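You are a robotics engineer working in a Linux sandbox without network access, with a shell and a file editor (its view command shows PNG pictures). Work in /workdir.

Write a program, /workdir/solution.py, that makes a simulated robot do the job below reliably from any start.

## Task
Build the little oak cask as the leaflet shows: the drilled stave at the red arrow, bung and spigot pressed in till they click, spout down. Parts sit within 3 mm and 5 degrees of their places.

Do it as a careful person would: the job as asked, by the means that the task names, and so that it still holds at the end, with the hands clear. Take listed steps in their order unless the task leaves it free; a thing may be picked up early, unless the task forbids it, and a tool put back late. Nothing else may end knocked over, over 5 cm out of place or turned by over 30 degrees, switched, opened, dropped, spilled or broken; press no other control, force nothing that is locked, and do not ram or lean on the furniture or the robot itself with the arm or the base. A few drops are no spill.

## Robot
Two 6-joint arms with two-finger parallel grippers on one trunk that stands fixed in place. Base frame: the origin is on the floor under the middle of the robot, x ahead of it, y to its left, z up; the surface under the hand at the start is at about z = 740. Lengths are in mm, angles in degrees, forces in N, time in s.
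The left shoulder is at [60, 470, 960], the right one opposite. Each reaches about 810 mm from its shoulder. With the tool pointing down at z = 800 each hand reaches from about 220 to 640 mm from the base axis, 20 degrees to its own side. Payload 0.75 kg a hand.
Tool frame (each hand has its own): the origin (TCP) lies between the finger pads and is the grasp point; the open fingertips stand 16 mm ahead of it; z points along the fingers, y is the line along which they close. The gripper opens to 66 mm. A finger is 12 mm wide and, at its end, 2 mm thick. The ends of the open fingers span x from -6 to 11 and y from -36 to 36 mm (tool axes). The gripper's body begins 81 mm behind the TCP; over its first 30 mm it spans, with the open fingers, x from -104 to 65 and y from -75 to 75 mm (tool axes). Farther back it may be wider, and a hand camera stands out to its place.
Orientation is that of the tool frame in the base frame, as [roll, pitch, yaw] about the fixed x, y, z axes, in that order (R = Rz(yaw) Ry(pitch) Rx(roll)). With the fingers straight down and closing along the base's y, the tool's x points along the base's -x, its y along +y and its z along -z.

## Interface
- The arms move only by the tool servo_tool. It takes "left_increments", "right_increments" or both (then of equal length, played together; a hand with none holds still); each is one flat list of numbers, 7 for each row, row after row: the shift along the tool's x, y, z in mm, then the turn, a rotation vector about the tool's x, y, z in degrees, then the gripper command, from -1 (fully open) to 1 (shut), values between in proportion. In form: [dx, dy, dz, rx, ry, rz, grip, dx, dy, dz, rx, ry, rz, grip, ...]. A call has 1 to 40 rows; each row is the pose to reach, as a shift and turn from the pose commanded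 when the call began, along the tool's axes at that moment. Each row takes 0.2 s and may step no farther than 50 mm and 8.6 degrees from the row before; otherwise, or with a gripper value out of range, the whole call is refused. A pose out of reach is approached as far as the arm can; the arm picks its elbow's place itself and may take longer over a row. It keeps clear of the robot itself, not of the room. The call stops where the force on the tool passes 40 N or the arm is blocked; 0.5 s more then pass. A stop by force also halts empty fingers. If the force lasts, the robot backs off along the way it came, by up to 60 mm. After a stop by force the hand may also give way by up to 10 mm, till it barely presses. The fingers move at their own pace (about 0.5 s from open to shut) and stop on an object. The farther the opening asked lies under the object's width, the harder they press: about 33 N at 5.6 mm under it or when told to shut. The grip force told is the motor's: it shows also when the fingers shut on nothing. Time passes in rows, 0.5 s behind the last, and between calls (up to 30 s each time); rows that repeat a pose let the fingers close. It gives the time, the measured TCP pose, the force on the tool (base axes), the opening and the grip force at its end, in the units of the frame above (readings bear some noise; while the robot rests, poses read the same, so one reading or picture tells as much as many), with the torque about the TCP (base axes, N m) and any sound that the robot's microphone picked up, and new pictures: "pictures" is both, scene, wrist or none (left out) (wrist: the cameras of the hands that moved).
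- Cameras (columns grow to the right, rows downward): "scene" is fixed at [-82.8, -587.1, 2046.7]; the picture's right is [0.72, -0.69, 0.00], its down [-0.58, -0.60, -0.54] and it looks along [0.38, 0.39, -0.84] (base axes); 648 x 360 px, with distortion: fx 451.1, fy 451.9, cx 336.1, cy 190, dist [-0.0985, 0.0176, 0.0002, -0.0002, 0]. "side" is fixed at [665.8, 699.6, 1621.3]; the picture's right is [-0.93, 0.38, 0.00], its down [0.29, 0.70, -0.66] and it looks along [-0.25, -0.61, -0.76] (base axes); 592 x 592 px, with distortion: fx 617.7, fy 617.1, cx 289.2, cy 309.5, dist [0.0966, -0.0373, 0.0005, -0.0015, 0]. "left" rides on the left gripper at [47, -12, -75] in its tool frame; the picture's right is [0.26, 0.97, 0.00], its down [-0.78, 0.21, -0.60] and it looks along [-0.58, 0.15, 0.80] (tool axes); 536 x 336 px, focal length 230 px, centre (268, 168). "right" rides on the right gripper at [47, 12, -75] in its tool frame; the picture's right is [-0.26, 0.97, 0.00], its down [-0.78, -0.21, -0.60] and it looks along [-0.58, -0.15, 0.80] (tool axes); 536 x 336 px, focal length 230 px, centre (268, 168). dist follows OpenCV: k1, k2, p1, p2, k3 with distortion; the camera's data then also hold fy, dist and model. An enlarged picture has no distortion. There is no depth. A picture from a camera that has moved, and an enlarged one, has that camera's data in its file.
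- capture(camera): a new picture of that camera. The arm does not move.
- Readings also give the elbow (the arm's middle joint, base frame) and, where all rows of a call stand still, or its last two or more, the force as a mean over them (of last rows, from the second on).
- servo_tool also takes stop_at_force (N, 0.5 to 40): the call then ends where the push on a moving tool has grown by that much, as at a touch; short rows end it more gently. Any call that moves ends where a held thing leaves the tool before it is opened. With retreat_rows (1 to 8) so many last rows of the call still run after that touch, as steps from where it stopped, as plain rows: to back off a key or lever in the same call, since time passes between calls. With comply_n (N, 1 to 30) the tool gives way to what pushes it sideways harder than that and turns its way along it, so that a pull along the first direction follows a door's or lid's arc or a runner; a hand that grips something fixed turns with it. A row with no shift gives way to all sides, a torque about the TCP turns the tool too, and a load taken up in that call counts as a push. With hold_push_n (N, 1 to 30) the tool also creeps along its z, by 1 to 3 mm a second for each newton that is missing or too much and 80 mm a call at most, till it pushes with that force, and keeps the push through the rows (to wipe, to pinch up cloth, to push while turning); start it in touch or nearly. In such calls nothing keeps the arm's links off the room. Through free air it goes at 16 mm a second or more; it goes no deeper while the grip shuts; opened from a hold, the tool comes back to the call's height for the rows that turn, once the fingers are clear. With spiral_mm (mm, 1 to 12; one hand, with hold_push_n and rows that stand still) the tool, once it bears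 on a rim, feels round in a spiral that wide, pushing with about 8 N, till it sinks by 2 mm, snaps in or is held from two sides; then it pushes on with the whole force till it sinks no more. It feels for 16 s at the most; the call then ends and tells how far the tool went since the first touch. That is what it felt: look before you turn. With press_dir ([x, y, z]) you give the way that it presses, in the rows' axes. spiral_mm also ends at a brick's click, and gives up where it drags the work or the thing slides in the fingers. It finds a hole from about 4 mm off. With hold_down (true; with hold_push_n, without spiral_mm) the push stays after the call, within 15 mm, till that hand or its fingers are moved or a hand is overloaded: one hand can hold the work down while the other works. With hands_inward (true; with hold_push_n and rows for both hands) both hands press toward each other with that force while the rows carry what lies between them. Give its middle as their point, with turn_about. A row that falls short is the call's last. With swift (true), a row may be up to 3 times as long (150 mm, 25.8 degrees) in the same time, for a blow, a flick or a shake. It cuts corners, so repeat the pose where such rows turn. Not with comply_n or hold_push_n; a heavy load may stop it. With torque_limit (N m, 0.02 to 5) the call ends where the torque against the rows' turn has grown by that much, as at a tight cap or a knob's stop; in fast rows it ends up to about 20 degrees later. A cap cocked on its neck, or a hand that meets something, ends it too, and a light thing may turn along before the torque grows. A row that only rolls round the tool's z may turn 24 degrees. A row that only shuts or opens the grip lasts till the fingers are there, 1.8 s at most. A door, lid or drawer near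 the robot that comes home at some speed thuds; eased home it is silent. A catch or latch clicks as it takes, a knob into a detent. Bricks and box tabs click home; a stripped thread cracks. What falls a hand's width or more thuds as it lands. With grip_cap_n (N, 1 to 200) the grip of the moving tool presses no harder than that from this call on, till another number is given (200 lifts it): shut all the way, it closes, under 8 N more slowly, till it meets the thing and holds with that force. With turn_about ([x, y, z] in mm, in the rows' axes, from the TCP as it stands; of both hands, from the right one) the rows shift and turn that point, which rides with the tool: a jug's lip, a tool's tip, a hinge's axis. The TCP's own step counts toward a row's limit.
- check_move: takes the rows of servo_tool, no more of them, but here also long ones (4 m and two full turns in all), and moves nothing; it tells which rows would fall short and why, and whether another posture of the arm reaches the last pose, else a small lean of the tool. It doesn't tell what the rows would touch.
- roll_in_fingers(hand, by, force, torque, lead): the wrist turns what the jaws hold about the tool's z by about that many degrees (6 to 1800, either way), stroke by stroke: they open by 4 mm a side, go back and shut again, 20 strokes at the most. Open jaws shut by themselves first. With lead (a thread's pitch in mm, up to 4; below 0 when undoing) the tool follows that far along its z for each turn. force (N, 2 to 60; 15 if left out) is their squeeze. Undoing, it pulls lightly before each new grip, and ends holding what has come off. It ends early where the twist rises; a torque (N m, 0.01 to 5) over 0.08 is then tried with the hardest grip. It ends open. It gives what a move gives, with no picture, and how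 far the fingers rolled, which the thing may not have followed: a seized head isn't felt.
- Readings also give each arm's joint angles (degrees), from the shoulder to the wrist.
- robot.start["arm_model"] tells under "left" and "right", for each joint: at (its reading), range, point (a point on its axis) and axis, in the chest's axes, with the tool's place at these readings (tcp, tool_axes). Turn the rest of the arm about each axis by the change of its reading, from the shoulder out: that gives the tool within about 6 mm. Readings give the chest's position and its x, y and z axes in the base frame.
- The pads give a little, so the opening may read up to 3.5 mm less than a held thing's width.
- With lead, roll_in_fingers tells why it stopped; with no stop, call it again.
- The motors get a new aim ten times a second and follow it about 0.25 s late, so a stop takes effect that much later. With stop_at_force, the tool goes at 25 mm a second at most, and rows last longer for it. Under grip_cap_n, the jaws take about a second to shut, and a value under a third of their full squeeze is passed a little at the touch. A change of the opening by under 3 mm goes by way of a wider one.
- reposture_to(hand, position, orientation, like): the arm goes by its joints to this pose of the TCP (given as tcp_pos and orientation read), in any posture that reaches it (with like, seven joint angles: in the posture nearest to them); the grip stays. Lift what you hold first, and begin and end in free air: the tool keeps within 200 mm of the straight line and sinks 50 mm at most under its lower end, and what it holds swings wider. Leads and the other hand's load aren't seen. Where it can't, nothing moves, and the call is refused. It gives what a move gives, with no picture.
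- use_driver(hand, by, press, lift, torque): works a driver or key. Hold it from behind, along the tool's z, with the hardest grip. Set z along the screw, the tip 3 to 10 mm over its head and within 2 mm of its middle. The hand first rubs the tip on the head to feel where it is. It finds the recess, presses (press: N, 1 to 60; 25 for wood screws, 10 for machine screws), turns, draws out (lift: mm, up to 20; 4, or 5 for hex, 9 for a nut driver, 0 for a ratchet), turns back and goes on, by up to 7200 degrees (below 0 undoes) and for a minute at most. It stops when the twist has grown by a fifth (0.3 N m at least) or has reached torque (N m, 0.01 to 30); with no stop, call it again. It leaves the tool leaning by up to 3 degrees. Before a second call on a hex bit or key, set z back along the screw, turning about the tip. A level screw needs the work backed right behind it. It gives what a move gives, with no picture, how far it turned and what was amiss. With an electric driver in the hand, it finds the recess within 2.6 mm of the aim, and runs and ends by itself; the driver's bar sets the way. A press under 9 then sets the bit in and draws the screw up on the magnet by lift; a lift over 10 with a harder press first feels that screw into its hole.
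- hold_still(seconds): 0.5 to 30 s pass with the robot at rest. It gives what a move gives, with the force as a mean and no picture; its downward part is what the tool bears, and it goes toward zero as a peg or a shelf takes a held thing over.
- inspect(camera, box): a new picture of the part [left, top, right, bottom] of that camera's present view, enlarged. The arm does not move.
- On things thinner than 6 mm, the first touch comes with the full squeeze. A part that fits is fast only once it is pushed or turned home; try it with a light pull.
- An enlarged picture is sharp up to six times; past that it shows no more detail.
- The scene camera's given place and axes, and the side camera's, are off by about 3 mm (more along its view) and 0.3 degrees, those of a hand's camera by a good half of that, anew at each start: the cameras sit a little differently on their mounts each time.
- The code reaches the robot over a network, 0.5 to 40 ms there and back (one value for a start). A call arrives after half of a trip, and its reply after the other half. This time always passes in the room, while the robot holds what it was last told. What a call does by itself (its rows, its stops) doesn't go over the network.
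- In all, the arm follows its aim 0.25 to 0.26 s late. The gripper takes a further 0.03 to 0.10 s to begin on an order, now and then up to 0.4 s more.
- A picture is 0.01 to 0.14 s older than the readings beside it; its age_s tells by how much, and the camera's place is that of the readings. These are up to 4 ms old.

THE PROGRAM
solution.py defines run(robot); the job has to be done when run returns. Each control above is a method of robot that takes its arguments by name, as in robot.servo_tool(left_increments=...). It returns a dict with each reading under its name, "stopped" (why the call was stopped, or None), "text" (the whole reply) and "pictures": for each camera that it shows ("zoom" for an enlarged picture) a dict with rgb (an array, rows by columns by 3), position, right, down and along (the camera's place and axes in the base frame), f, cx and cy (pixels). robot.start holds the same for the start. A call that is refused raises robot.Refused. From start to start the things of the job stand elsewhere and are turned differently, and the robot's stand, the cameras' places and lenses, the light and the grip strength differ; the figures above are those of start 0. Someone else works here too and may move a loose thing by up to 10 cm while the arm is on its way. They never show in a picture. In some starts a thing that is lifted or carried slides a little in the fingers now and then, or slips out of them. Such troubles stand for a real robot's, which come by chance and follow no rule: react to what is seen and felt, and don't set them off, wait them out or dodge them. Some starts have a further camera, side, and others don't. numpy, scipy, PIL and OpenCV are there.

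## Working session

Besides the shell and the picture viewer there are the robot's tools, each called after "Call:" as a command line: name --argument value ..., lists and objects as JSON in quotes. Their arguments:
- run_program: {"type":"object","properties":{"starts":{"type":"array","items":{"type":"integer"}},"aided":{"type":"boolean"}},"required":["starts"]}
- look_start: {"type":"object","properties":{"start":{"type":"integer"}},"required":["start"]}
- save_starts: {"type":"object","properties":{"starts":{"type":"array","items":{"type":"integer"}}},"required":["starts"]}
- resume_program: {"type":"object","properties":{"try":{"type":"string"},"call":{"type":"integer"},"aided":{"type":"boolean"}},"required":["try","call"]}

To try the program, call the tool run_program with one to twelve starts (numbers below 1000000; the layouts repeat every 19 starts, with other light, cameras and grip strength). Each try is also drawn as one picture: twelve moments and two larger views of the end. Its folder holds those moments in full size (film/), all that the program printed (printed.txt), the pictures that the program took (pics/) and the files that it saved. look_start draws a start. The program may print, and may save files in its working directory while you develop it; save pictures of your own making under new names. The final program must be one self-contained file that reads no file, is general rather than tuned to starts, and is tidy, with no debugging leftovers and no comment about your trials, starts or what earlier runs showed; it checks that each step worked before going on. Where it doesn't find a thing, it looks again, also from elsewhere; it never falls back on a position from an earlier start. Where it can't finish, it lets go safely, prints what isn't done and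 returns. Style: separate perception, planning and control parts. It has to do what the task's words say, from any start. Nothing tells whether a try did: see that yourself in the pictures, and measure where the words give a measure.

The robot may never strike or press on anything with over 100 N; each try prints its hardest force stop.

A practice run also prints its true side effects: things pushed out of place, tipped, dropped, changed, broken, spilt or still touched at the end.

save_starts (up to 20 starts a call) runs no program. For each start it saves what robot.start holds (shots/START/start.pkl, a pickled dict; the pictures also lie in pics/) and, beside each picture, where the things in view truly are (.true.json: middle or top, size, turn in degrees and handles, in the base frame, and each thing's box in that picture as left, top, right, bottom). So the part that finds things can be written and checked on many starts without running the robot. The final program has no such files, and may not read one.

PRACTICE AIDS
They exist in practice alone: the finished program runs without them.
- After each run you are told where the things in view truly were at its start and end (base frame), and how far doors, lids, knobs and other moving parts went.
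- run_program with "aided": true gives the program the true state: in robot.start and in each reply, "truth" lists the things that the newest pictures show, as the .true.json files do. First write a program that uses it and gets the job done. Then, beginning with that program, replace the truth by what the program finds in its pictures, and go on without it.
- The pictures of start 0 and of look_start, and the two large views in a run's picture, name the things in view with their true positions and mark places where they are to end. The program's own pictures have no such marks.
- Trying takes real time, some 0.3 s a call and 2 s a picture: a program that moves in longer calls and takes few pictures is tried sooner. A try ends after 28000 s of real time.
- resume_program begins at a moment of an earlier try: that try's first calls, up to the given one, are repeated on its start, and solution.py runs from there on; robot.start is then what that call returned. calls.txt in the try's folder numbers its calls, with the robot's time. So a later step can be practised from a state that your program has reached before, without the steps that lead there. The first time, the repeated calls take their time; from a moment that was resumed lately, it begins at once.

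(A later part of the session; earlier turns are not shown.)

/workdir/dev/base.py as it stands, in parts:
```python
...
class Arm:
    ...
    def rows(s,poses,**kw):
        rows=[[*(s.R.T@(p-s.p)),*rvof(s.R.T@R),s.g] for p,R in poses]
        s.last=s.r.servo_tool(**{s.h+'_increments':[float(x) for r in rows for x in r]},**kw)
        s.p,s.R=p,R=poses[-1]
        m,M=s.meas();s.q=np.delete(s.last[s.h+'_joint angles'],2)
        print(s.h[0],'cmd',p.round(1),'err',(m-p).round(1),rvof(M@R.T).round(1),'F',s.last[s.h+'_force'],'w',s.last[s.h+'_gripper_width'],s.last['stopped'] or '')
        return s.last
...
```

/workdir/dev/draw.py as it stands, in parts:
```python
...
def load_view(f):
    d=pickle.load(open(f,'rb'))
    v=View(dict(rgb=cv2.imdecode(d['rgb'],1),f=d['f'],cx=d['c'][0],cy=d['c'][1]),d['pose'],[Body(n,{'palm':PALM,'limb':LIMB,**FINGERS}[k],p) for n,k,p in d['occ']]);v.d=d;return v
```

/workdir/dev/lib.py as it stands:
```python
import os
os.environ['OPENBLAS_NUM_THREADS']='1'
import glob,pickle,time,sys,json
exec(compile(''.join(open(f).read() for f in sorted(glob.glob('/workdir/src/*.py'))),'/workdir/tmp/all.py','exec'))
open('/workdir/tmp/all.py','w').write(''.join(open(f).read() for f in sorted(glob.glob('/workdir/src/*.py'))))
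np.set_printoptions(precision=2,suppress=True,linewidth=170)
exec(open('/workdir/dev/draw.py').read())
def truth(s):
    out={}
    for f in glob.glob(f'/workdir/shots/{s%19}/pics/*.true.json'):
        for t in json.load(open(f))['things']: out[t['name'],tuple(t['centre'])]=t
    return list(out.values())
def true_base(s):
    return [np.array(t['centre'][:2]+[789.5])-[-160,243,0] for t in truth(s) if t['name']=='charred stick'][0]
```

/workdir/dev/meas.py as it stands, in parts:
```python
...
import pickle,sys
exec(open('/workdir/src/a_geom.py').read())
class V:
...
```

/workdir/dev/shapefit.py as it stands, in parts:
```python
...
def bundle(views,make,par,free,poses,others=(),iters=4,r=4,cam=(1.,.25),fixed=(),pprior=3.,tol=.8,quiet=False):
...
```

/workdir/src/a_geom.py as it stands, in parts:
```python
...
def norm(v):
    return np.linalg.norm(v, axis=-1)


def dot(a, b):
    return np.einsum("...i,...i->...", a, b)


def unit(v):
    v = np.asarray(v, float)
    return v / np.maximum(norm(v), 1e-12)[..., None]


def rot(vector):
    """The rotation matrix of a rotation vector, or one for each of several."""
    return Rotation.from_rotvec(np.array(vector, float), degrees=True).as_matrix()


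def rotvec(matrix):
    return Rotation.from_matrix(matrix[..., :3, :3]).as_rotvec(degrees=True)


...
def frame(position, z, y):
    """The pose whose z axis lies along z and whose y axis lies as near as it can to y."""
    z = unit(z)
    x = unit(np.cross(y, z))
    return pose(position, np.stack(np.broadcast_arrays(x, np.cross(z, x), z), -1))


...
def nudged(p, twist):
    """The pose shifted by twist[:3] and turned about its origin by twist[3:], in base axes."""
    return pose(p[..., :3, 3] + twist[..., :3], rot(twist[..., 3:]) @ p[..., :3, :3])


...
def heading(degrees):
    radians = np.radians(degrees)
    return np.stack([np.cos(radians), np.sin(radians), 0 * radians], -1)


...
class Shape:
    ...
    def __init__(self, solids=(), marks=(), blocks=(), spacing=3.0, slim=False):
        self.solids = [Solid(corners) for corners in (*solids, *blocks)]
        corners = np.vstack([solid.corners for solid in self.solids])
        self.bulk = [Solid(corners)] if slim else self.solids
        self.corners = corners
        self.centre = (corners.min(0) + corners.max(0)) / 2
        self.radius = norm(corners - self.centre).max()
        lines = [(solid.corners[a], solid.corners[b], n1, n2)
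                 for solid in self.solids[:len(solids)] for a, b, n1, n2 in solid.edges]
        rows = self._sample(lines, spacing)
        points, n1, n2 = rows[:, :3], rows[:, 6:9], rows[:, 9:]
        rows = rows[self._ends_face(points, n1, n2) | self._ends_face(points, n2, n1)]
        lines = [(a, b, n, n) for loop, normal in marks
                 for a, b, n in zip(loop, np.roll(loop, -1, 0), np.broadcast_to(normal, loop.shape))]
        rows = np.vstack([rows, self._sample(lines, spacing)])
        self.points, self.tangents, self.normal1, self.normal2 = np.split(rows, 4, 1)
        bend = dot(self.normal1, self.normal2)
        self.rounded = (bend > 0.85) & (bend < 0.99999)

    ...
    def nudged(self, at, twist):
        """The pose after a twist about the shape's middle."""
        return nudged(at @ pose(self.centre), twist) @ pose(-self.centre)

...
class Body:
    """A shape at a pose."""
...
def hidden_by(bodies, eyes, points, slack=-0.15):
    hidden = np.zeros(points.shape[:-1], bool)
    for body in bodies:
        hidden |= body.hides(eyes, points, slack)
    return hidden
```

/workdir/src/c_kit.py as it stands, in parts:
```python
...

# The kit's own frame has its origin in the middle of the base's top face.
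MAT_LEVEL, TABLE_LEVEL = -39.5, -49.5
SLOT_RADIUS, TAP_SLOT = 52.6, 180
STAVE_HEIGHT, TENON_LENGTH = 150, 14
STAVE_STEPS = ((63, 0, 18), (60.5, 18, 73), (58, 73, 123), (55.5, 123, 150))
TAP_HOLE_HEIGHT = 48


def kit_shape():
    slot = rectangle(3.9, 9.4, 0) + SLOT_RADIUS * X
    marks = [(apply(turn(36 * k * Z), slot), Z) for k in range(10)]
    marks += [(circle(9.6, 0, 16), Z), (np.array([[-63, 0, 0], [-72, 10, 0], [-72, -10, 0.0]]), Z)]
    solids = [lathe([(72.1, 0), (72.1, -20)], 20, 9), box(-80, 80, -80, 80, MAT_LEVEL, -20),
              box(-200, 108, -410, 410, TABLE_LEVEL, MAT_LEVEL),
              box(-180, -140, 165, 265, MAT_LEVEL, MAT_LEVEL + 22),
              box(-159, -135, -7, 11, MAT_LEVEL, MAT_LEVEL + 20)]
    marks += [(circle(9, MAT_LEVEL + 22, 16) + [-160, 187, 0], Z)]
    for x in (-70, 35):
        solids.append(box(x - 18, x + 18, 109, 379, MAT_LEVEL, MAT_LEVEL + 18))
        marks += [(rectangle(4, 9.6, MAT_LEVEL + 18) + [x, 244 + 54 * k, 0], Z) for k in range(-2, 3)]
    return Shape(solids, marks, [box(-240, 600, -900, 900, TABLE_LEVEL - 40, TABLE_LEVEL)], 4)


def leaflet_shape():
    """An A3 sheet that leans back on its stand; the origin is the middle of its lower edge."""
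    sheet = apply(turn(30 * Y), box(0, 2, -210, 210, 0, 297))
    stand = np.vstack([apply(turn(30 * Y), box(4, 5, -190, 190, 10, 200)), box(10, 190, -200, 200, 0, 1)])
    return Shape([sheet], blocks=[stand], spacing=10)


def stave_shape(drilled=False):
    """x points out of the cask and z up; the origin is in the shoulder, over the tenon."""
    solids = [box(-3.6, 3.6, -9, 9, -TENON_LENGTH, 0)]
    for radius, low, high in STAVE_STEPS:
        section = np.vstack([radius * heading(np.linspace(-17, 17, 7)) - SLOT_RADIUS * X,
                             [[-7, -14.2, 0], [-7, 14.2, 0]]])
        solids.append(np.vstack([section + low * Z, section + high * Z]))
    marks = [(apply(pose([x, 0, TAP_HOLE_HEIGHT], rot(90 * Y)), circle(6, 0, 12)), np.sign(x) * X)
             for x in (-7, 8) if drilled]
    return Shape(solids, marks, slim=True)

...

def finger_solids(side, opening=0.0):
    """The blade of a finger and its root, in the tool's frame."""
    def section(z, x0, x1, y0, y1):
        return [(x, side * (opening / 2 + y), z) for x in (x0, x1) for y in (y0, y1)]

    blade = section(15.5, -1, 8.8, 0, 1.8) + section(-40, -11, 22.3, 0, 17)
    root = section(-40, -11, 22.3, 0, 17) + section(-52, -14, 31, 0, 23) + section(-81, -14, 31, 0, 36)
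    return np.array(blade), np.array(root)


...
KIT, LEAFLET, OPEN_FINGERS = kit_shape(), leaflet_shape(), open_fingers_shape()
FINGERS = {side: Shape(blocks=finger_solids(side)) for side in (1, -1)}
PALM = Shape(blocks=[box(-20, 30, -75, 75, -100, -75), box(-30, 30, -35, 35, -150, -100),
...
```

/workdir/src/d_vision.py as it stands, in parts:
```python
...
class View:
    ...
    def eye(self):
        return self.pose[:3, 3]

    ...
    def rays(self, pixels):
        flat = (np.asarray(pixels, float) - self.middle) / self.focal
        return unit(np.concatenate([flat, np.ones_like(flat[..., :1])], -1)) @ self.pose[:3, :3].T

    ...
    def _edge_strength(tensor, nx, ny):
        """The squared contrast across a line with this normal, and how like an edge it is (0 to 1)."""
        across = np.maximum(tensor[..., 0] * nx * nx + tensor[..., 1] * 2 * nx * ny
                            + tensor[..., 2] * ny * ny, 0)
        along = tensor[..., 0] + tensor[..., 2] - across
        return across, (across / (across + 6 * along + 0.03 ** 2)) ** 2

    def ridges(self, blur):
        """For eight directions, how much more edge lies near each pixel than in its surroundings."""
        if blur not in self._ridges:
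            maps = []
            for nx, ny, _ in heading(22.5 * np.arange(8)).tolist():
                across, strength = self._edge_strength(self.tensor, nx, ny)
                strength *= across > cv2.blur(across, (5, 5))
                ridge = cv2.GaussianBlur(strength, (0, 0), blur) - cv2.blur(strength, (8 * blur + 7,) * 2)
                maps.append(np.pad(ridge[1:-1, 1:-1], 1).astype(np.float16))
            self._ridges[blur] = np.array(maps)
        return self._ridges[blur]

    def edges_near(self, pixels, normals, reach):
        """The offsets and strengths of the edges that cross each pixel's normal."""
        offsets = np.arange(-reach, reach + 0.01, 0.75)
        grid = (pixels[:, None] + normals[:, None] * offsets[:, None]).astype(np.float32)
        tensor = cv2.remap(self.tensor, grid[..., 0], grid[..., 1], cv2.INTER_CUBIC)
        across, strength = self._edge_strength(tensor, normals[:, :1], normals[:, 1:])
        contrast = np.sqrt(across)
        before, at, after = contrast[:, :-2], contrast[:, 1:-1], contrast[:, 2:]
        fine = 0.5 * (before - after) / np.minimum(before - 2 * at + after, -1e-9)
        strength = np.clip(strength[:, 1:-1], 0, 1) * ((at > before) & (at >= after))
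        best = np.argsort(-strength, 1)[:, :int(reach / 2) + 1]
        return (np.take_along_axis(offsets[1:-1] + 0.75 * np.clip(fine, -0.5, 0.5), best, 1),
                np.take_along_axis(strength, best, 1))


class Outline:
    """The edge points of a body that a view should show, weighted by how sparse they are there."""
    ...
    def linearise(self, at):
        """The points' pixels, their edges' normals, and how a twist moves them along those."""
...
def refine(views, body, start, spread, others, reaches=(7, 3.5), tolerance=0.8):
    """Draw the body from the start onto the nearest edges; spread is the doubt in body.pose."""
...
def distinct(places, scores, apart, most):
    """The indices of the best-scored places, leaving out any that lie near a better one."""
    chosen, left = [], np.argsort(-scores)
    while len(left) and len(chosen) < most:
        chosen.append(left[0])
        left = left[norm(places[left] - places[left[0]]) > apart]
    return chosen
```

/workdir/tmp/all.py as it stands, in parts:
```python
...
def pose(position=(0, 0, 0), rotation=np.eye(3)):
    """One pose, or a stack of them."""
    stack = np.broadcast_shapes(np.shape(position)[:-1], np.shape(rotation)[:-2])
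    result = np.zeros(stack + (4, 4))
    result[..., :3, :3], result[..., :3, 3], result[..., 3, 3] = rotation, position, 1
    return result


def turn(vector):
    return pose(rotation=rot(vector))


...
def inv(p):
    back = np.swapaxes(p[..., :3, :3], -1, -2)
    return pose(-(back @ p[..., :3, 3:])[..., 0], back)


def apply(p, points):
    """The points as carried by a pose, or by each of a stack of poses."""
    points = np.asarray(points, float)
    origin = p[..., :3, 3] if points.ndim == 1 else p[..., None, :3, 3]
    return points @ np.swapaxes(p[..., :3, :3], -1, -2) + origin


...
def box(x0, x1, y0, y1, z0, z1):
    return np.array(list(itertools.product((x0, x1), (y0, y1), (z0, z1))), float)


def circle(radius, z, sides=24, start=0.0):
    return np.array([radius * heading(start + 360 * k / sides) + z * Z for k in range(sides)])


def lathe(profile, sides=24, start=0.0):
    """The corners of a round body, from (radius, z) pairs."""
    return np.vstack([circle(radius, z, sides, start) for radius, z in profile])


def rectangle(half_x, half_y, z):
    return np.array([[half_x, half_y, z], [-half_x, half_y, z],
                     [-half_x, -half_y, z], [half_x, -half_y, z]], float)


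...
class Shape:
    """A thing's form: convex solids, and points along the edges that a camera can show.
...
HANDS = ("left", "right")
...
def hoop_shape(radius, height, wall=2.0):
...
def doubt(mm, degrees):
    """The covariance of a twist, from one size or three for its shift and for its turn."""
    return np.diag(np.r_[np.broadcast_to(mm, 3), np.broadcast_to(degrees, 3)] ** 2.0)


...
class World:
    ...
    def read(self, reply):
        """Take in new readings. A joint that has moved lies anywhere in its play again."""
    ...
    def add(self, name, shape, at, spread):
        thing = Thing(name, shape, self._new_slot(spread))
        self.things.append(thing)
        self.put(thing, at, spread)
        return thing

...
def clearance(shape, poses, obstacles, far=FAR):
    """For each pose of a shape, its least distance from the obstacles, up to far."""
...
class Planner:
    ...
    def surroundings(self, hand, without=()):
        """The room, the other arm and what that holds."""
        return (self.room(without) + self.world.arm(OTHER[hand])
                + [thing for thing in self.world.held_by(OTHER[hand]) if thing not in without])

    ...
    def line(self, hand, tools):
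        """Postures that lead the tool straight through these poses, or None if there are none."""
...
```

View /workdir/tmp/m.png

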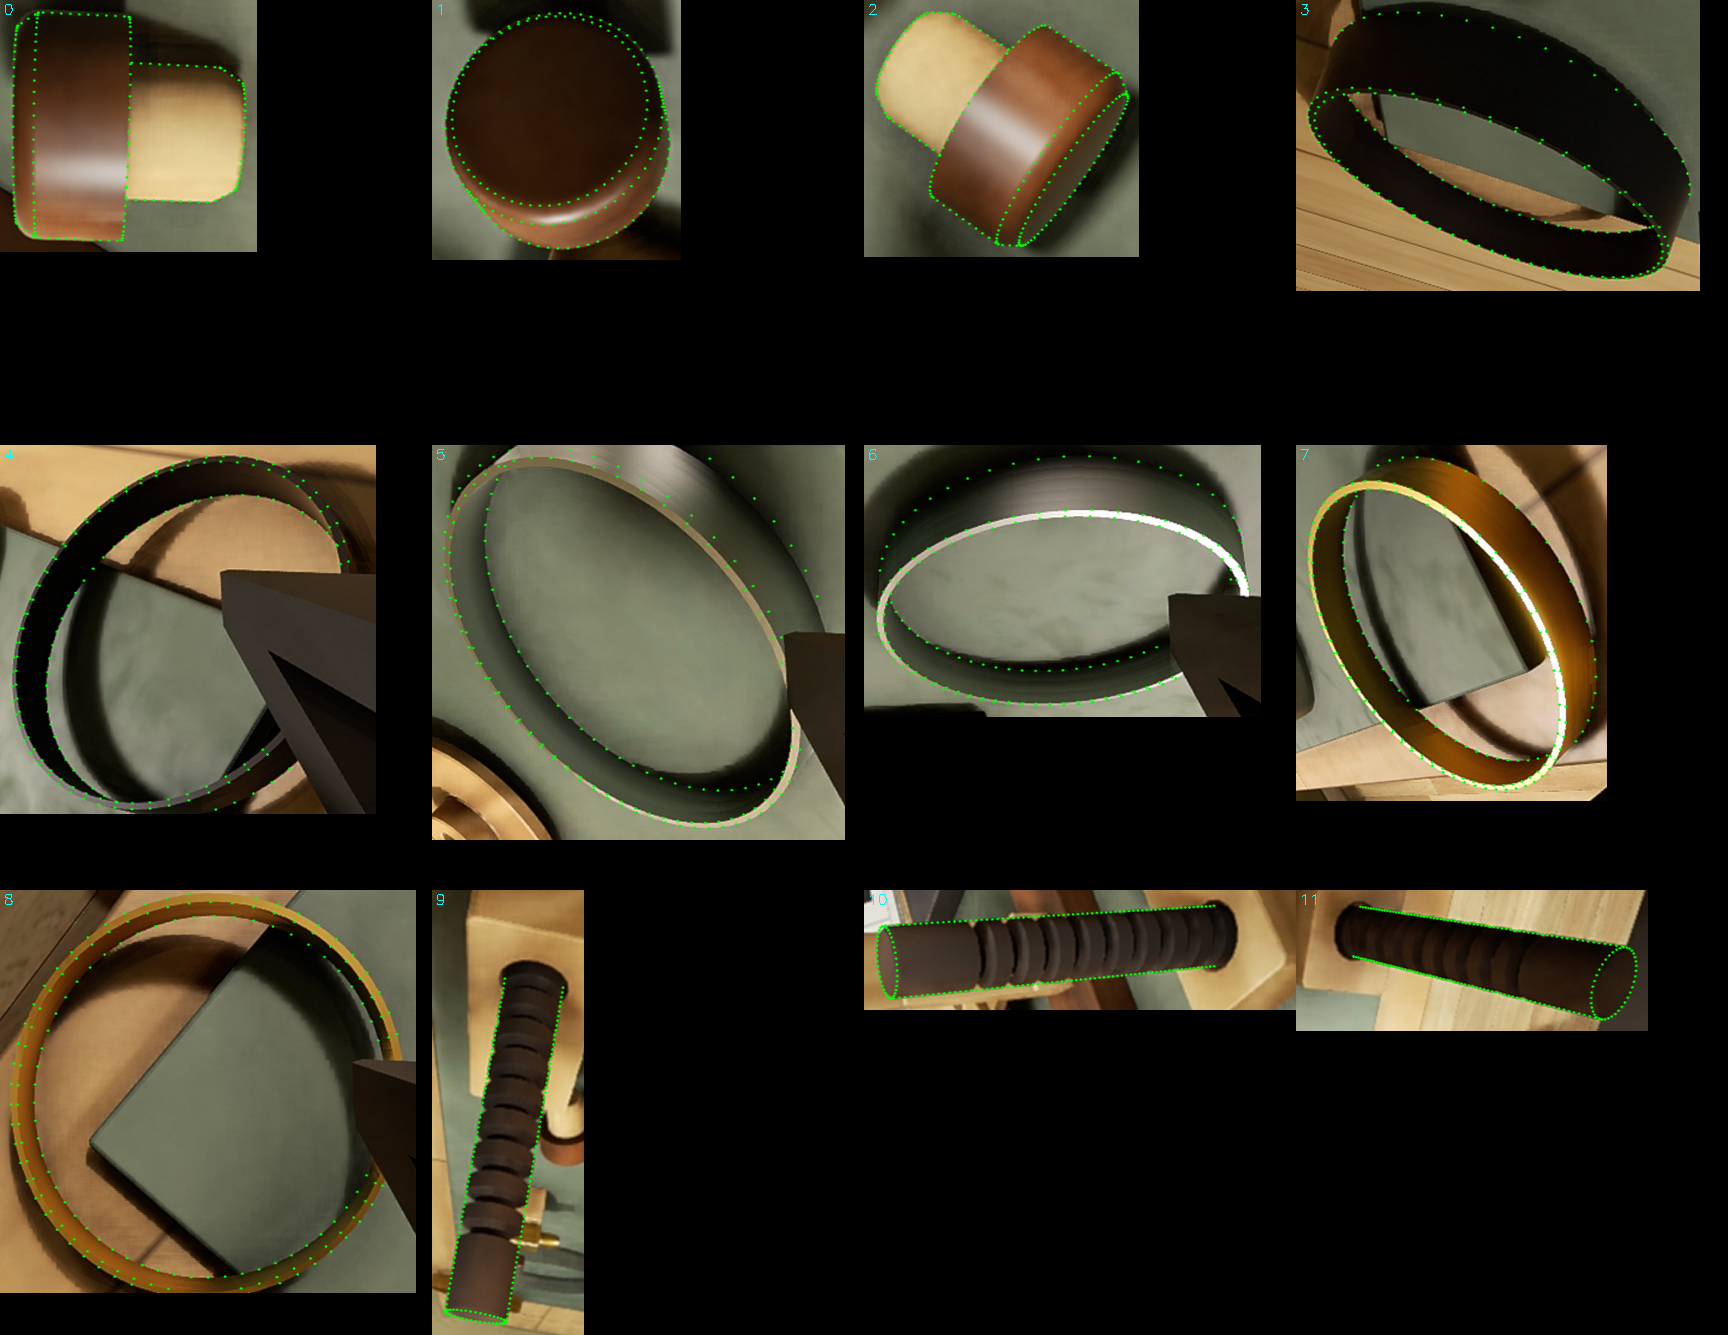

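```bash
cd /workdir && cat > tmp/s4.py <<'E'
exec(open('dev/lib.py').read());exec(open('dev/shapefit.py').read())
def kitp(p):
    slot = rectangle(p['sx'], p['sy'], 0) + p['sr'] * X
    marks = [(apply(turn(36 * k * Z), slot), Z) for k in range(10)]
    marks += [(circle(p['hr'], 0, 16), Z), (np.array([[-p['a0'], 0, 0], [-p['a1'], p['ay'], 0], [-p['a1'], -p['ay'], 0.0]]), Z)]
    M=p['M']
    solids = [lathe([(p['R'], 0), (p['R'], p['zb'])], 20, 9), box(-p['P'], p['P'], -p['P'], p['P'], M, p['zb']),
              box(p['mx0'], p['mx1'], p['my0'], p['my1'], p['T'], M),
              box(p['hx0'], p['hx1'], p['hy0'], p['hy1'], M, p['hz']),
              box(-159.3, -135.5, -11.8, 11.8, M, -17.8)]
    marks += [(circle(p['br'], p['hz'], 16) + [-160, p['by'], 0], Z)]
    for x in (p['x1'], p['x2']):
        solids.append(box(x - p['rw'], x + p['rw'], p['ry0'], p['ry1'], M, p['rz']))
        marks += [(rectangle(p['qx'], p['qy'], p['rz']) + [x, p['qc'] + p['qd'] * k, 0], Z) for k in range(-2, 3)]
    return Shape(solids, marks, [box(-240, 600, -900, 900, -90, p['T'])], 4)
par0=dict(sx=3.9,sy=9.4,sr=52.6,hr=9.6,a0=63,a1=72,ay=10,M=-39.5,R=72.1,zb=-20,P=80,mx0=-200,mx1=108,my0=-410,my1=410,T=-49.5,hx0=-180,hx1=-140,hy0=165,hy1=265,hz=-17.5,br=9,by=187,x1=-70,x2=35,rw=18,ry0=109,ry1=379,rz=-21.5,qx=4,qy=9.6,qc=244,qd=54)
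H={n:hoop_shape(R,h,2.1) for n,R,h in(('iron hoop',62.8,20),('steel hoop',60.3,16),('brass hoop',57.8,16))}
H['cask lid']=Shape([lathe([(38,0),(38,8)],32),lathe([(55.2,8),(55.2,15.2),(54.4,16)],48),lathe([(20,16),(20,31.6)],32)],[(circle(8.9,31.6,20),Z)])
H['charred stick']=Shape([lathe([(8.6,0),(8.6,120)],20)])
for run in sys.argv[1:]:
    s=int(run.split('start')[1]);base=true_base(s);T={t['name']:t for t in truth(s)}
    V=[v for v in map(load_view,sorted(glob.glob(run+'/v*.pkl'))) if v.d['name'] in HANDS]
    kit=V[-1].d['things'][0][1]
    for v in V:v.pose=kit@inv(v.d['things'][0][1])@v.pose
    names=[n for n in H if n in T and T[n]['tilt']==0]
    P=[kit.copy()]+[kit@pose(np.r_[T[n]['centre'][:2],T[n]['foot_top_z'][0]]-base) for n in names]
    par=dict(par0);free=[k for k in par if k not in('a1',)]
    fx=[(k,range(6)) for k in range(len(P))]
    mk=lambda p:[kitp(p)]+[H[n] for n in names]
    bundle(V,mk,par,[],P,r=7,iters=1,fixed=fx,cam=(2,.4),quiet=True)
    bundle(V,mk,par,free,P,r=4,iters=3,fixed=fx,cam=(2,.4),quiet=True)
    print(s,len(names),' '.join(f'{k}{par[k]-par0[k]:+.1f}' for k in free),flush=True)
E
(python3 tmp/s4.py runs/012_start4 runs/011_start0 runs/011_start6 > tmp/o1 & python3 tmp/s4.py runs/012_start1 runs/011_start2 runs/011_start9 > tmp/o2; wait); cat tmp/o1 tmp/o2
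```

```text
4 3 sx-0.2 sy-0.2 sr-0.0 hr-0.3 a0-1.4 ay-0.6 M+0.4 R-0.1 zb+0.4 P-0.4 mx0+0.3 mx1+0.4 my0-0.1 my1-0.1 T+0.9 hx0-0.1 hx1-0.1 hy0+0.1 hy1-0.0 hz-0.4 br-0.2 by+0.1 x1+0.2 x2+0.2 rw-0.1 ry0+0.4 ry1-0.4 rz-0.4 qx-0.1 qy+0.1 qc+0.6 qd+0.1
0 5 sx-0.2 sy-0.3 sr-0.1 hr-1.2 a0+0.8 ay-0.5 M+0.1 R-0.2 zb-0.2 P-0.4 mx0-0.2 mx1+0.9 my0+1.5 my1+0.1 T+3.0 hx0-0.1 hx1+0.2 hy0+0.2 hy1+0.3 hz+0.4 br-0.3 by+0.1 x1+0.1 x2+0.2 rw-0.1 ry0+0.2 ry1-0.0 rz-0.5 qx-0.0 qy+0.2 qc+0.2 qd+0.1
6 5 sx-0.6 sy-0.6 sr-0.3 hr-1.3 a0+0.0 ay+0.0 M+0.4 R-0.3 zb-0.1 P-0.3 mx0-0.4 mx1+0.9 my0+0.8 my1+0.4 T+3.6 hx0-0.6 hx1-0.0 hy0+0.0 hy1+0.3 hz-0.1 br-0.4 by+0.6 x1+0.0 x2+0.4 rw+0.1 ry0+0.0 ry1+0.4 rz-1.2 qx-0.4 qy-0.5 qc-0.3 qd+0.5
1 4 sx-0.1 sy-0.1 sr-0.0 hr-0.1 a0-0.7 ay-0.5 M+0.2 R-0.3 zb+0.3 P-0.5 mx0+0.6 mx1+0.5 my0+0.6 my1-1.7 T+0.1 hx0+0.1 hx1-0.1 hy0+0.3 hy1-0.0 hz-0.5 br-0.1 by+0.2 x1+0.1 x2+0.2 rw-0.1 ry0+0.5 ry1+0.0 rz-0.3 qx+0.1 qy+0.2 qc+0.5 qd-0.1
2 4 sx-0.5 sy-0.5 sr-0.1 hr-1.4 a0+0.4 ay-0.2 M+1.3 R-0.2 zb-0.3 P-0.7 mx0+0.3 mx1+1.2 my0+1.0 my1-0.8 T+2.2 hx0-0.3 hx1+0.3 hy0+0.1 hy1+0.1 hz+0.5 br-0.4 by+0.2 x1+0.4 x2+0.4 rw+0.2 ry0-0.3 ry1-0.8 rz-0.2 qx-0.2 qy-0.0 qc-0.2 qd-0.0
9 3 sx-0.3 sy-0.2 sr+0.1 hr+0.2 a0-1.1 ay+0.5 M+1.0 R+0.3 zb+0.7 P+0.2 mx0-0.2 mx1+0.6 my0-0.0 my1-0.0 T+3.3 hx0-0.3 hx1-0.5 hy0+0.6 hy1+0.3 hz+0.6 br-4.3 by+2.6 x1-0.2 x2-0.2 rw-0.2 ry0+0.7 ry1-0.0 rz-0.0 qx+0.3 qy+0.3 qc+0.6 qd+0.0
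```

```bash
cd /workdir && python3 - <<'E'
import re
s=open('src/c_kit.py').read()
a=s.index('# The kit\'s own frame');b=s.index('def finger_solids')
new='''# The kit's own frame has its origin in the middle of the base's top face.
MAT_LEVEL, TABLE_LEVEL = -39.3, -49.3
SLOT_RADIUS, TAP_SLOT = 52.6, 180
STAVE_HEIGHT, TENON_LENGTH, STAVE_INSIDE = 150, 14, -7.1
STAVE_STEPS = ((62.8, 0, 17), (60.2, 17, 73), (57.6, 73, 123.3), (55, 123.3, 150))
TAP_HOLE = np.array([7.6, 0, 54.6])
STICK_HOLDER, SPIGOT_REST = np.array([-160, 243, -36.0]), np.array([-134.8, 0, -9.8])


def kit_shape():
    slot = rectangle(3.75, 9.25, 0) + SLOT_RADIUS * X
    marks = [(apply(turn(36 * k * Z), slot), Z) for k in range(10)]
    marks += [(circle(9.4, 0, 16), Z), (np.array([[-62, 0, 0], [-72, 9.5, 0], [-72, -9.5, 0]]), Z),
              (rectangle(154.2, 409.7, MAT_LEVEL) - 45.5 * X, Z), (circle(8.8, -17.8, 16) + [-160, 187.1, 0], Z)]
    solids = [lathe([(71.9, 0), (71.9, -19.8)], 20, 9), box(-79.6, 79.6, -79.6, 79.6, MAT_LEVEL, -19.8),
              box(-180, -140, 165.2, 265, MAT_LEVEL, -17.8), box(-159.3, -135.5, -11.8, 11.8, MAT_LEVEL, -17.8)]
    for x in (-69.9, 35.2):
        solids.append(box(x - 17.9, x + 17.9, 109.4, 378.9, MAT_LEVEL, -21.8))
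        marks += [(rectangle(4, 9.7, -21.8) + [x, 244.5 + 54 * k, 0], Z) for k in range(-2, 3)]
    blocks = [box(-199.7, 108.7, -409.7, 409.7, TABLE_LEVEL, MAT_LEVEL),
              box(-240, 600, -900, 900, TABLE_LEVEL - 40, TABLE_LEVEL)]
    return Shape(solids, marks, blocks, 4)


def leaflet_shape():
    """An A3 sheet that leans back on its stand; the origin is the middle of its lower edge."""
    sheet = apply(turn(30 * Y), box(0, 2, -210, 210, 0, 297))
    stand = np.vstack([apply(turn(30 * Y), box(4, 5, -190, 190, 10, 200)), box(10, 190, -200, 200, 0, 1)])
    return Shape([sheet], blocks=[stand], spacing=10)


def tap_hole_marks():
    return [(apply(pose([x, 0, TAP_HOLE[2]], rot(90 * Y)), circle(radius, 0, 14)), np.sign(x) * X)
            for x, radius in ((STAVE_INSIDE, 5.5), (TAP_HOLE[0], 5.1), (TAP_HOLE[0], 9.5))]


def stave_shape(marks=()):
    """x points out of the cask and z up; the origin is in the shoulder, over the tenon."""
    solids = [box(-3.5, 3.5, -9, 9, -TENON_LENGTH, 0)]
    for radius, low, high in STAVE_STEPS:
        section = np.vstack([radius * heading(np.linspace(-17.4, 17.4, 7)) - SLOT_RADIUS * X,
                             [[STAVE_INSIDE, -14.2, 0], [STAVE_INSIDE, 14.2, 0]]])
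        solids.append(np.vstack([section + low * Z, section + high * Z]))
    return Shape(solids, marks, slim=True)


def stick_shape():
    """The origin is in the foot; the top end has no grooves."""
    return Shape([lathe([(8.6, 0), (8.6, 120)], 20)], spacing=2.5)


def hoop_shape(radius, height, wall=2.1):
    """The origin is in the middle of the lower rim."""
    pieces = [np.array([r * heading(15.0 * (k + j)) + z * Z for r in (radius - wall + 0.5, radius - 0.1)
                        for j in (0, 1) for z in (0, height)]) for k in range(24)]
    outward = circle(1, 0, 60, 3)
    rims = [(circle(radius, height, 60), Z), (circle(radius - wall, height, 60), Z),
            (circle(radius, 0, 60), outward), (circle(radius - wall, 0, 60), -outward)]
    return Shape(marks=rims, blocks=pieces, spacing=7, slim=True)


def lid_shape():
    """The origin is in the underside of the rim."""
    return Shape([lathe([(43, -8), (43, 0)], 32), lathe([(55.2, 0), (55.2, 7.3)], 40),
                  lathe([(20, 7.3), (20, 23)])], [(circle(8.9, 23, 16), Z)])


def bung_shape():
    """The origin is in the underside of the head."""
    return Shape([lathe([(6.9, -15), (8.5, -12.2), (8.5, 0)], 20),
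                  lathe([(13.9, 0), (13.9, 11.7), (12.2, 14.1)])], spacing=2)


def spigot_shape():
    """The plug points along x from the origin; the spout points down."""
    plug = apply(turn(90 * Y), lathe([(4.8, 0), (4.8, 9.6), (3.8, 13)], 16))
    return Shape([box(-39.1, 0, -7.5, 7.5, -7.4, 7.7), plug, box(-32.2, -7, -2.7, 2.7, 13.8, 21.7),
                  lathe([(4.8, -7.4), (3.9, -23.8)], 16) - 31 * X], spacing=2)


'''
s=s[:a]+new+s[b:]
s=s.replace('''FINGERS = {''','''STAVE, TAP_STAVE, STICK = stave_shape(), stave_shape(tap_hole_marks()), stick_shape()
HOOPS = {"iron hoop": hoop_shape(62.8, 20), "steel hoop": hoop_shape(60.3, 16), "brass hoop": hoop_shape(57.8, 16)}
LID, BUNG, SPIGOT = lid_shape(), bung_shape(), spigot_shape()
FINGERS = {''')
open('src/c_kit.py','w').write(s)
E
cat > src/f_find.py <<'E'


# ======================================================================================
# Perception: finding parts whose place is not known, from several views.
# ======================================================================================

WORK_SPACE = np.array([[-255, -560, TABLE_LEVEL - 5], [300, 640, 190]])


class Search:
    """Views of the kit, with the edges wiped out that the robot and the known things explain."""

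    def __init__(self, views, kit, known):
        self.views, self.kit, self.known = views, kit, []
        self.maps = [self._uncovered_ridges(view) for view in views]
        for body in known:
            self.explain(body)

    @staticmethod
    def _uncovered_ridges(view):
        pixels = np.stack(np.meshgrid(*[np.arange(2, size, 4) for size in view.size]), -1)
        covered = hidden_by(view.occluders, view.eye, view.eye + 2000 * view.rays(pixels), 1.5)
        clear = cv2.resize((~covered).astype(np.uint8), tuple(view.size), interpolation=cv2.INTER_NEAREST)
        return np.clip(view.ridge_maps(1.3) * (200 * clear), -127, 127).astype(np.int8)

    def explain(self, body):
        for view, maps in zip(self.views, self.maps):
            outline = Outline(view, body, self.known)
            pixels, normals, _ = outline.linearise(body.pose)
            reach = 0.7 * body.shape.spacing * view.focal / norm(apply(body.pose, outline.points) - view.eye)
            along = normals[:, ::-1] * [-1, 1] * reach[:, None]
            strokes = np.round(np.stack([pixels - along, pixels + along], 1)).astype(np.int32)
            for k, ridges in enumerate(maps):
                near = strokes[(outline.directions - k + 1) % 8 <= 2]
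                cv2.polylines(ridges.view(np.uint8), list(near), False, 0, 4)
        self.known.append(body)

    def sweep(self, shape, poses, chosen):
        """How much unexplained edge the chosen points of a shape meet at each pose."""
        if len(poses) > 1500:
            return np.concatenate([self.sweep(shape, part, chosen)
                                   for part in np.array_split(poses, len(poses) // 1500 + 1)])
        points, tangents, normal1, normal2 = (rows[chosen].astype(np.float32) for rows in (
            shape.points, shape.tangents, shape.normal1, shape.normal2))
        scores = np.zeros(len(poses), np.float32)
        for view, maps in zip(self.views, self.maps):
            local = (inv(view.pose) @ poses).astype(np.float32)
            eyes = inv(local)[:, :3, 3].astype(np.float32)
            front1, front2 = (eyes @ normal.T > dot(normal, points) for normal in (normal1, normal2))
            facing = (front1 | front2) & ~(shape.rounded[chosen] & front1 & front2)
            x, y, z = (local[:, k, :3] @ points.T + local[:, k, 3:] for k in range(3))
            dx, dy, dz = (local[:, k, :3] @ tangents.T for k in range(3))
            z = np.maximum(z, 10)
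            x, y = x / z, y / z
            length, direction = cv2.cartToPolar(y * dz - dy, dx - x * dz)
            u, v = (np.clip(a * view.focal + (middle + 0.5), 0, size - 1).astype(np.int32)
                    for a, middle, size in zip((x, y), view.middle.tolist(), view.size.tolist()))
            index = ((direction * (8 / np.pi) + 0.5).astype(np.int32) % 8 * maps.shape[1] + v) * maps.shape[2] + u
            scores += dot(maps.ravel().take(index) * facing, np.minimum(length * view.focal / z, 1))
        return scores / 200

    def climb(self, shape, poses, chosen, spread, rounds=3, samples=40):
        """Move each pose to a better one nearby."""
        random = np.random.default_rng(0)
        for scale in np.geomspace(1, 0.4, rounds):
            twists = scale * spread * random.normal(size=(samples, len(poses), 6))
            twists[0] = 0
            tried = poses @ shape.nudged(np.eye(4), twists)
            scores = self.sweep(shape, tried.reshape(-1, 4, 4), chosen).reshape(samples, -1)
            poses = tried[scores.argmax(0), np.arange(len(poses))]
        return poses, scores.max(0)

    def in_work_space(self, points):
        local = apply(inv(self.kit.pose), points)
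        return ((local > WORK_SPACE[0]) & (local < WORK_SPACE[1])).all(-1)

    def _segments(self, view, maps):
        """The rays through the ends of a view's unexplained straight edges."""
        grey = cv2.convertScaleAbs(np.log(view.rgb[..., 1:].mean(-1) + 25), alpha=105, beta=-338)
        found = cv2.createLineSegmentDetector().detect(grey)[0]
        ends = np.zeros((0, 2, 2)) if found is None else found.reshape(-1, 2, 2)
        along = ends[:, 1] - ends[:, 0]
        directions = np.round(np.arctan2(along[:, 0], -along[:, 1]) / np.pi * 8).astype(int) % 8
        spots = ends[:, None, 0] + along[:, None] * np.linspace(0.1, 0.9, 9)[:, None]
        u, v = np.clip(spots + 0.5, 0, view.size - 1).astype(int).T
        worth = maps[directions, v, u].mean(0) * (norm(along) - 10)
        return view.rays(ends[[k for k in np.argsort(-worth)[:110] if worth[k] > 0 and norm(along[k]) > 10]])

    def lines(self, most):
        """Straight edges in space, no longer than a stave, as poses with z along them."""
        segments = [(view.eye, self._segments(view, maps)) for view, maps in zip(self.views, self.maps)]
        middles, directions = [], []
        for (eye_a, rays_a), (eye_b, rays_b) in itertools.combinations(segments, 2):
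            plane_a, plane_b = (unit(np.cross(rays[:, 0], rays[:, 1])) for rays in (rays_a, rays_b))
            a, b = np.nonzero(np.abs(plane_a @ plane_b.T) < 0.98)
            depth_a = (plane_b[b] @ (eye_b - eye_a))[:, None] / dot(rays_a[a], plane_b[b, None])
            depth_b = (plane_a[a] @ (eye_a - eye_b))[:, None] / dot(rays_b[b], plane_a[a, None])
            ends = np.concatenate([eye_a + rays_a[a] * depth_a[..., None], eye_b + rays_b[b] * depth_b[..., None]], 1)
            along = unit(ends[:, 1] - ends[:, 0])
            places = dot(ends - ends[:, :1], along[:, None])
            first, last = np.maximum(places[:, 2:].min(1), 0), np.minimum(places[:, 2:].max(1), places[:, 1])
            good = ((last - first > 18) & (np.ptp(places, axis=1) < 175) & (depth_a > 0).all(1)
                    & (depth_b > 0).all(1) & self.in_work_space(ends).all(1))
            middles.append((ends[:, 0] + along * (places.min(1) + places.max(1))[:, None] / 2)[good])
            directions.append(along[good])
        middles, directions = np.vstack(middles), np.vstack(directions)
        poses = frame(middles, directions, [0.48, 0.6, 0.64])
        scores = self.sweep(STRAIGHT_EDGE, poses, slice(None))
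        return poses[distinct(line_coordinates(middles, directions), scores, 5, most)]

    def stave_candidates(self, most):
        lines = self.lines(12 * most + 40)
        mounts = np.array([turn(roll * Z) @ pose([-x, -side * y, -75]) for roll in range(0, 360, 12)
                           for x, y in ((STAVE_INSIDE, 14.2), (3.5, 17.6)) for side in (1, -1)])
        lengthwise = np.abs(STAVE.tangents[:, 2]) > 0.9
        waist = np.flatnonzero(lengthwise & (np.abs(STAVE.points[:, 2] - 75) < 45) & ~STAVE.rounded)
        poses = lines[:, None] @ mounts
        scores = self.sweep(STAVE, poses.reshape(-1, 4, 4), waist[::5]).reshape(len(lines), -1)
        poses = np.take_along_axis(poses, np.argsort(-scores, 1)[:, :2, None, None], 1).reshape(-1, 4, 4)
        slides = np.array([pose((75 + slide) * Z) @ turn(flip * X) @ pose(-75 * Z)
                           for flip in (0, 180) for slide in range(-54, 55, 3)])
        chosen = np.r_[np.flatnonzero(lengthwise & ~STAVE.rounded)[::5], np.flatnonzero(~lengthwise)[::3]]
        poses = poses[:, None] @ slides
        scores = self.sweep(STAVE, poses.reshape(-1, 4, 4), chosen).reshape(len(poses), -1)
        poses, scores = poses[np.arange(len(poses)), scores.argmax(1)], scores.max(1)
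        poses = poses[distinct(landmarks(STAVE, poses), scores, 9, 6 * most + 10)]
        poses, scores = self.climb(STAVE, poses, chosen, np.array([1.3, 1.3, 2, 1.3, 1.3, 6]))
        return poses[distinct(landmarks(STAVE, poses), scores, 9, 3 * most + 5)]


def line_coordinates(middles, directions):
    """Numbers that lie close together for pieces of the same line."""
    squares = directions[:, :, None] * directions[:, None, :]
    return np.c_[middles - 0.85 * directions * dot(middles - middles.mean(0), directions)[:, None],
                 45 * squares.reshape(-1, 9)]


def landmarks(shape, poses):
    """Numbers that lie close together for like poses."""
    return apply(poses, shape.centre + shape.radius * np.array([0.2 * X, 0.6 * Z, -0.6 * Z])).reshape(-1, 9)


STRAIGHT_EDGE = Shape(marks=[(np.array([-40 * Z, 40 * Z]), np.array([X, -X]))], blocks=[box(-1, 1, -1, 1, -40, 40)],
                      spacing=7)
E
python3 - <<'E'
s=open('/workdir/src/a_geom.py').read()
s=s.replace("        self.corners = corners\n        self.centre","        self.corners, self.spacing = corners, spacing\n        self.centre")
open('/workdir/src/a_geom.py','w').write(s)
s=open('/workdir/src/d_vision.py').read()
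a=s.index('    def ridges(');b=s.index('    def edges_near')
s=s[:a]+'''    def ridge_maps(self, blur):
        """For eight directions, how much more edge lies near each pixel than in its surroundings."""
        maps = []
        for nx, ny, _ in heading(22.5 * np.arange(8)).tolist():
            across, strength = self._edge_strength(self.tensor, nx, ny)
            strength *= across > cv2.blur(across, (5, 5))
            ridge = cv2.GaussianBlur(strength, (0, 0), blur) - cv2.blur(strength, (int(8 * blur + 7) | 1,) * 2)
            maps.append(np.pad(ridge[1:-1, 1:-1], 1))
        return np.array(maps)

    def ridges(self, blur):
        if blur not in self._ridges:
            self._ridges[blur] = self.ridge_maps(blur).astype(np.float16)
        return self._ridges[blur]

'''+s[b:]
open('/workdir/src/d_vision.py','w').write(s)
E
cat > tmp/d1.py <<'E'
exec(open('dev/lib.py').read())
def load_run(run,ks):
    V=[load_view(f'{run}/v{k:03d}.pkl') for k in ks];kit=V[-1].d['things'][0][1]
    for v in V:
        M=kit@inv(v.d['things'][0][1]);v.pose=M@v.pose
        for b in v.occluders:b.pose=M@b.pose
    return V,Body('kit',KIT,kit),Body('leaflet',LEAFLET,V[-1].d['things'][1][1])
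if __name__=='__main__':
  for run in sys.argv[1:]:
    s=int(run.split('start')[1]);base=true_base(s);T=[t for t in truth(s) if 'stave' in t['name']]
    V,K,L=load_run(run,range(2,10));t0=time.process_time()
    S=Search(V,K,[K,L]);t1=time.process_time()
    C=S.stave_candidates(10);t2=time.process_time()
    tc=np.array([t['centre'] for t in T])-base
    F=[refine(V,Body('',STAVE,p),p,doubt(3,4),[K,L],(4,3)) for p in C];t3=time.process_time()
    print(s,round(t1-t0,1),round(t2-t1,1),round(t3-t2,1))
    for f in sorted(F,key=lambda f:-f.score):
        p=inv(K.pose)@f.pose;d=norm(tc-apply(p,STAVE.centre));print(f'{f.score:.0f}/{f.share:.2f}:{d.argmin()}@{d.min():.0f}',end='  ')
    print()
E
python3 tmp/d1.py runs/011_start0 runs/011_start1
```

```text
Traceback (most recent call last):
  File "/workdir/tmp/d1.py", line 13, in <module>
    C=S.stave_candidates(10);t2=time.process_time()
  File "/workdir/tmp/all.py", line 952, in stave_candidates
    poses, scores = self.climb(STAVE, poses, chosen, np.array([1.3, 1.3, 2, 1.3, 1.3, 6]))
                    ~~~~~~~~~~^^^^^^^^^^^^^^^^^^^^^^^^^^^^^^^^^^^^^^^^^^^^^^^^^^^^^^^^^^^^
  File "/workdir/tmp/all.py", line 893, in climb
    tried = poses @ shape.nudged(np.eye(4), twists)
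                    ~~~~~~~~~~~~^^^^^^^^^^^^^^^^^^^
  File "/workdir/tmp/all.py", line 229, in nudged
    return nudged(at @ pose(self.centre), twist) @ pose(-self.centre)
           ~~~~~~^^^^^^^^^^^^^^^^^^^^^^^^^^^^^^^
  File "/workdir/tmp/all.py", line 75, in nudged
    return pose(p[..., :3, 3] + twist[..., :3], rot(twist[..., 3:]) @ p[..., :3, :3])
                                                ~~~^^^^^^^^^^^^^^^^
  File "/workdir/tmp/all.py", line 35, in rot
    return Rotation.from_rotvec(np.array(vector, float), degrees=True).as_matrix()
           ~~~~~~~~~~~~~~~~~~~~^^^^^^^^^^^^^^^^^^^^^^^^^^^^^^^^^^^^^^^
  File "scipy/spatial/transform/_rotation.pyx", line 1280, in scipy.spatial.transform._rotation.Rotation.from_rotvec
ValueError: Expected `rot_vec` to have shape (3,) or (N, 3), got (40, 70, 3)
```

```bash
cd /workdir && python3 - <<'E'
s=open('/workdir/src/a_geom.py').read()
s=s.replace('''    return Rotation.from_rotvec(np.array(vector, float), degrees=True).as_matrix()''','''    vector = np.array(vector, float)
    return Rotation.from_rotvec(vector.reshape(-1, 3), degrees=True).as_matrix().reshape(vector.shape + (3,))''')
s=s.replace('''    return Rotation.from_matrix(matrix[..., :3, :3]).as_rotvec(degrees=True)''','''    rotations = Rotation.from_matrix(matrix[..., :3, :3].reshape(-1, 3, 3))
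    return rotations.as_rotvec(degrees=True).reshape(matrix.shape[:-2] + (3,))''')
open('/workdir/src/a_geom.py','w').write(s)
E
python3 tmp/d1.py runs/011_start0 runs/011_start1 runs/011_start2
```

```text
0 0.6 2.2 3.6
187/0.72:6@1  186/0.72:6@1  183/0.71:6@1  170/0.64:8@1  158/0.55:4@1  144/0.59:6@15  135/0.58:5@1  125/0.58:9@1  119/0.57:0@1  117/0.53:8@13  115/0.57:2@2  111/0.52:8@13  102/0.51:5@2  98/0.46:8@9  95/0.51:1@1  93/0.49:9@14  85/0.43:8@16  83/0.46:7@1  78/0.43:8@0  70/0.43:6@2  69/0.43:8@137  62/0.43:6@1  53/0.39:2@5  53/0.41:9@5  52/0.39:9@4  44/0.38:8@158  37/0.36:7@155  31/0.32:5@26  30/0.33:8@18  24/0.31:9@15  18/0.29:5@51  17/0.29:8@13  9/0.27:8@84  1/0.25:4@28  -24/0.13:7@135  
1 0.8 2.7 4.0
113/0.54:4@1  111/0.52:6@1  110/0.52:6@1  109/0.55:1@0  100/0.55:2@1  94/0.47:7@1  93/0.45:7@6  62/0.43:4@9  49/0.36:7@174  47/0.40:3@17  41/0.36:7@13  39/0.41:0@234  33/0.33:7@52  27/0.33:2@3  25/0.36:7@12  24/0.44:6@93  23/0.32:7@84  18/0.31:7@8  17/0.36:6@66  17/0.30:0@194  14/0.33:6@66  13/0.32:0@217  13/0.32:0@189  10/0.28:6@45  9/0.27:7@48  8/0.27:7@198  5/0.26:7@192  -1/0.25:7@220  -1/0.25:0@203  -2/0.24:7@174  -6/0.24:3@37  -9/0.21:7@215  -17/0.18:7@188  -22/0.19:7@153  -30/0.19:6@40  
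2 0.8 2.7 3.9
158/0.58:9@1  143/0.57:8@1  124/0.58:0@1  84/0.46:2@1  82/0.46:2@1  80/0.45:5@1  78/0.41:9@2  69/0.40:9@3  68/0.41:7@1  63/0.40:3@1  60/0.43:7@189  52/0.39:2@2  52/0.42:9@8  51/0.39:7@80  51/0.38:2@4  50/0.38:2@10  32/0.49:5@83  30/0.32:2@3  28/0.53:9@98  27/0.32:2@13  26/0.34:7@75  24/0.31:2@4  21/0.32:7@73  20/0.31:5@5  17/0.39:7@107  17/0.31:7@7  14/0.29:2@21  12/0.33:9@74  7/0.28:7@106  3/0.28:9@136  0/0.00:7@104  -5/0.23:9@108  -26/0.21:7@78  -26/0.20:7@78  -37/0.19:7@73  
```

```bash
cd /workdir && python3 - <<'E'
s=open('/workdir/src/f_find.py').read()
a=s.index('\n\ndef line_coordinates')
s=s[:a]+'''
    def overlap(self, shape, poses):
        """How deep the shape lies in the known things at each pose."""
        return np.maximum(-clearance(shape, poses, self.known, 0.0), 0)

    def fit(self, shape, start):
        fit = refine(self.views, Body("", shape, start), start, doubt(3, 4), self.known, (4, 3))
        fit.score -= 8 * max(self.overlap(shape, fit.pose[None])[0] - 3, 0) ** 2
        return fit

    def staves(self, wanted):
        """Up to so many staves, the clearest first; each that is found helps to find the next."""
        found = []
        for least in (90, 60, 45, 35, 35):
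            poses = self.stave_candidates(wanted - len(found))
            fits = sorted((self.fit(STAVE, at) for at in poses), key=lambda fit: -fit.score)
            for fit in fits:
                if fit.score > least / 2 and self.overlap(STAVE, fit.pose[None])[0] < 5:
                    fit = self.fit(STAVE, fit.pose)
                    if fit.score > least and len(found) < wanted:
                        found.append(fit)
                        self.explain(Body("stave", STAVE, fit.pose))
            if len(found) == wanted:
                break
        return found
'''+s[a:]
s=s.replace('''        return poses[distinct(landmarks(STAVE, poses), scores, 9, 3 * most + 5)]''','''        scores[self.overlap(STAVE, poses) > 5] = 0
        return poses[distinct(landmarks(STAVE, poses), scores, 12, 2 * most + 3)]''')
open('/workdir/src/f_find.py','w').write(s)
E
cat > tmp/d2.py <<'E'
exec(open('tmp/d1.py').read().split("if __name__")[0])
for run in sys.argv[1:]:
    s=int(run.split('start')[1]);base=true_base(s);T=[t for t in truth(s) if 'stave' in t['name']]
    V,K,L=load_run(run,range(2,10));t0=time.process_time()
    S=Search(V,K,[K,L,Body('',STICK,K.pose@pose(STICK_HOLDER))]);F=S.staves(10)
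    tc=np.array([t['centre'] for t in T])-base;out=[];got=set()
    for f in F:
        p=inv(K.pose)@f.pose;d=norm(tc-apply(p,STAVE.centre));ok=d.min()<3.5
        out.append(f'{f.score:.0f}/{f.share:.2f}'+('' if ok else f'!{d.argmin()}@{d.min():.0f}'))
        if ok:got.add(d.argmin())
    print(s,len(T),round(time.process_time()-t0),' '.join(out),'missing',set(range(len(T)))-got,flush=True)
    pickle.dump([f.pose for f in F],open(f'{run}/found.pkl','wb'))
E
(python3 tmp/d2.py runs/011_start{0,1,2,4,6,7} > tmp/o1 & python3 tmp/d2.py runs/011_start{9,14,15,16} runs/010_start{3,13} > tmp/o2; wait); cat tmp/o1 tmp/o2
```

```text
0 10 14 187/0.72 170/0.64 121/0.56!6@16 136/0.58 127/0.59 116/0.58 93/0.49 99/0.56 56/0.41!8@159 missing {0, 3, 4}
1 10 19 111/0.52 109/0.56 100/0.55 96/0.47 50/0.37!7@173 40/0.37!3@11 42/0.42!0@233 missing {0, 3, 4, 5, 8, 9}
2 10 19 160/0.58 84/0.46 80/0.45 69/0.41 60/0.42!7@189 74/0.47 missing {0, 1, 4, 6, 8}
4 10 21 155/0.55 133/0.56 116/0.51 133/0.60 85/0.52 77/0.52 77/0.48 67/0.46 53/0.40 missing {0}
6 10 24 113/0.58 109/0.52 81/0.52 77/0.48 60/0.39!7@289 58/0.40 55/0.39 39/0.43!4@6 41/0.34!1@199 missing {0, 9, 4, 6}
7 10 26 213/0.65 87/0.48 71/0.45 62/0.44!7@201 68/0.41 53/0.40 35/0.34!3@4 36/0.31!7@122 missing {0, 1, 3, 4, 8}
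9 10 17 160/0.58 144/0.55 121/0.53 125/0.60 89/0.46 84/0.49!0@200 80/0.43!0@166 47/0.39 missing {0, 9, 5, 6}
14 10 19 141/0.53 122/0.58 117/0.51 89/0.51 86/0.49 86/0.50 58/0.41!9@215 45/0.41!7@137 missing {0, 9, 5, 6}
15 10 19 126/0.60 92/0.49 87/0.45 77/0.45 66/0.40 67/0.44 56/0.41 missing {0, 2, 4, 6}
16 10 25 138/0.61 88/0.46 77/0.46 89/0.53 35/0.40!7@112 missing {0, 1, 3, 5, 6, 7}
3 10 19 185/0.63 139/0.63 125/0.52 122/0.52 133/0.53 89/0.48 80/0.51 55/0.36!0@10 missing {0, 9, 3, 4}
13 10 27 79/0.45 72/0.41!7@9 66/0.47 63/0.41 missing {0, 1, 2, 4, 6, 7, 8}
```

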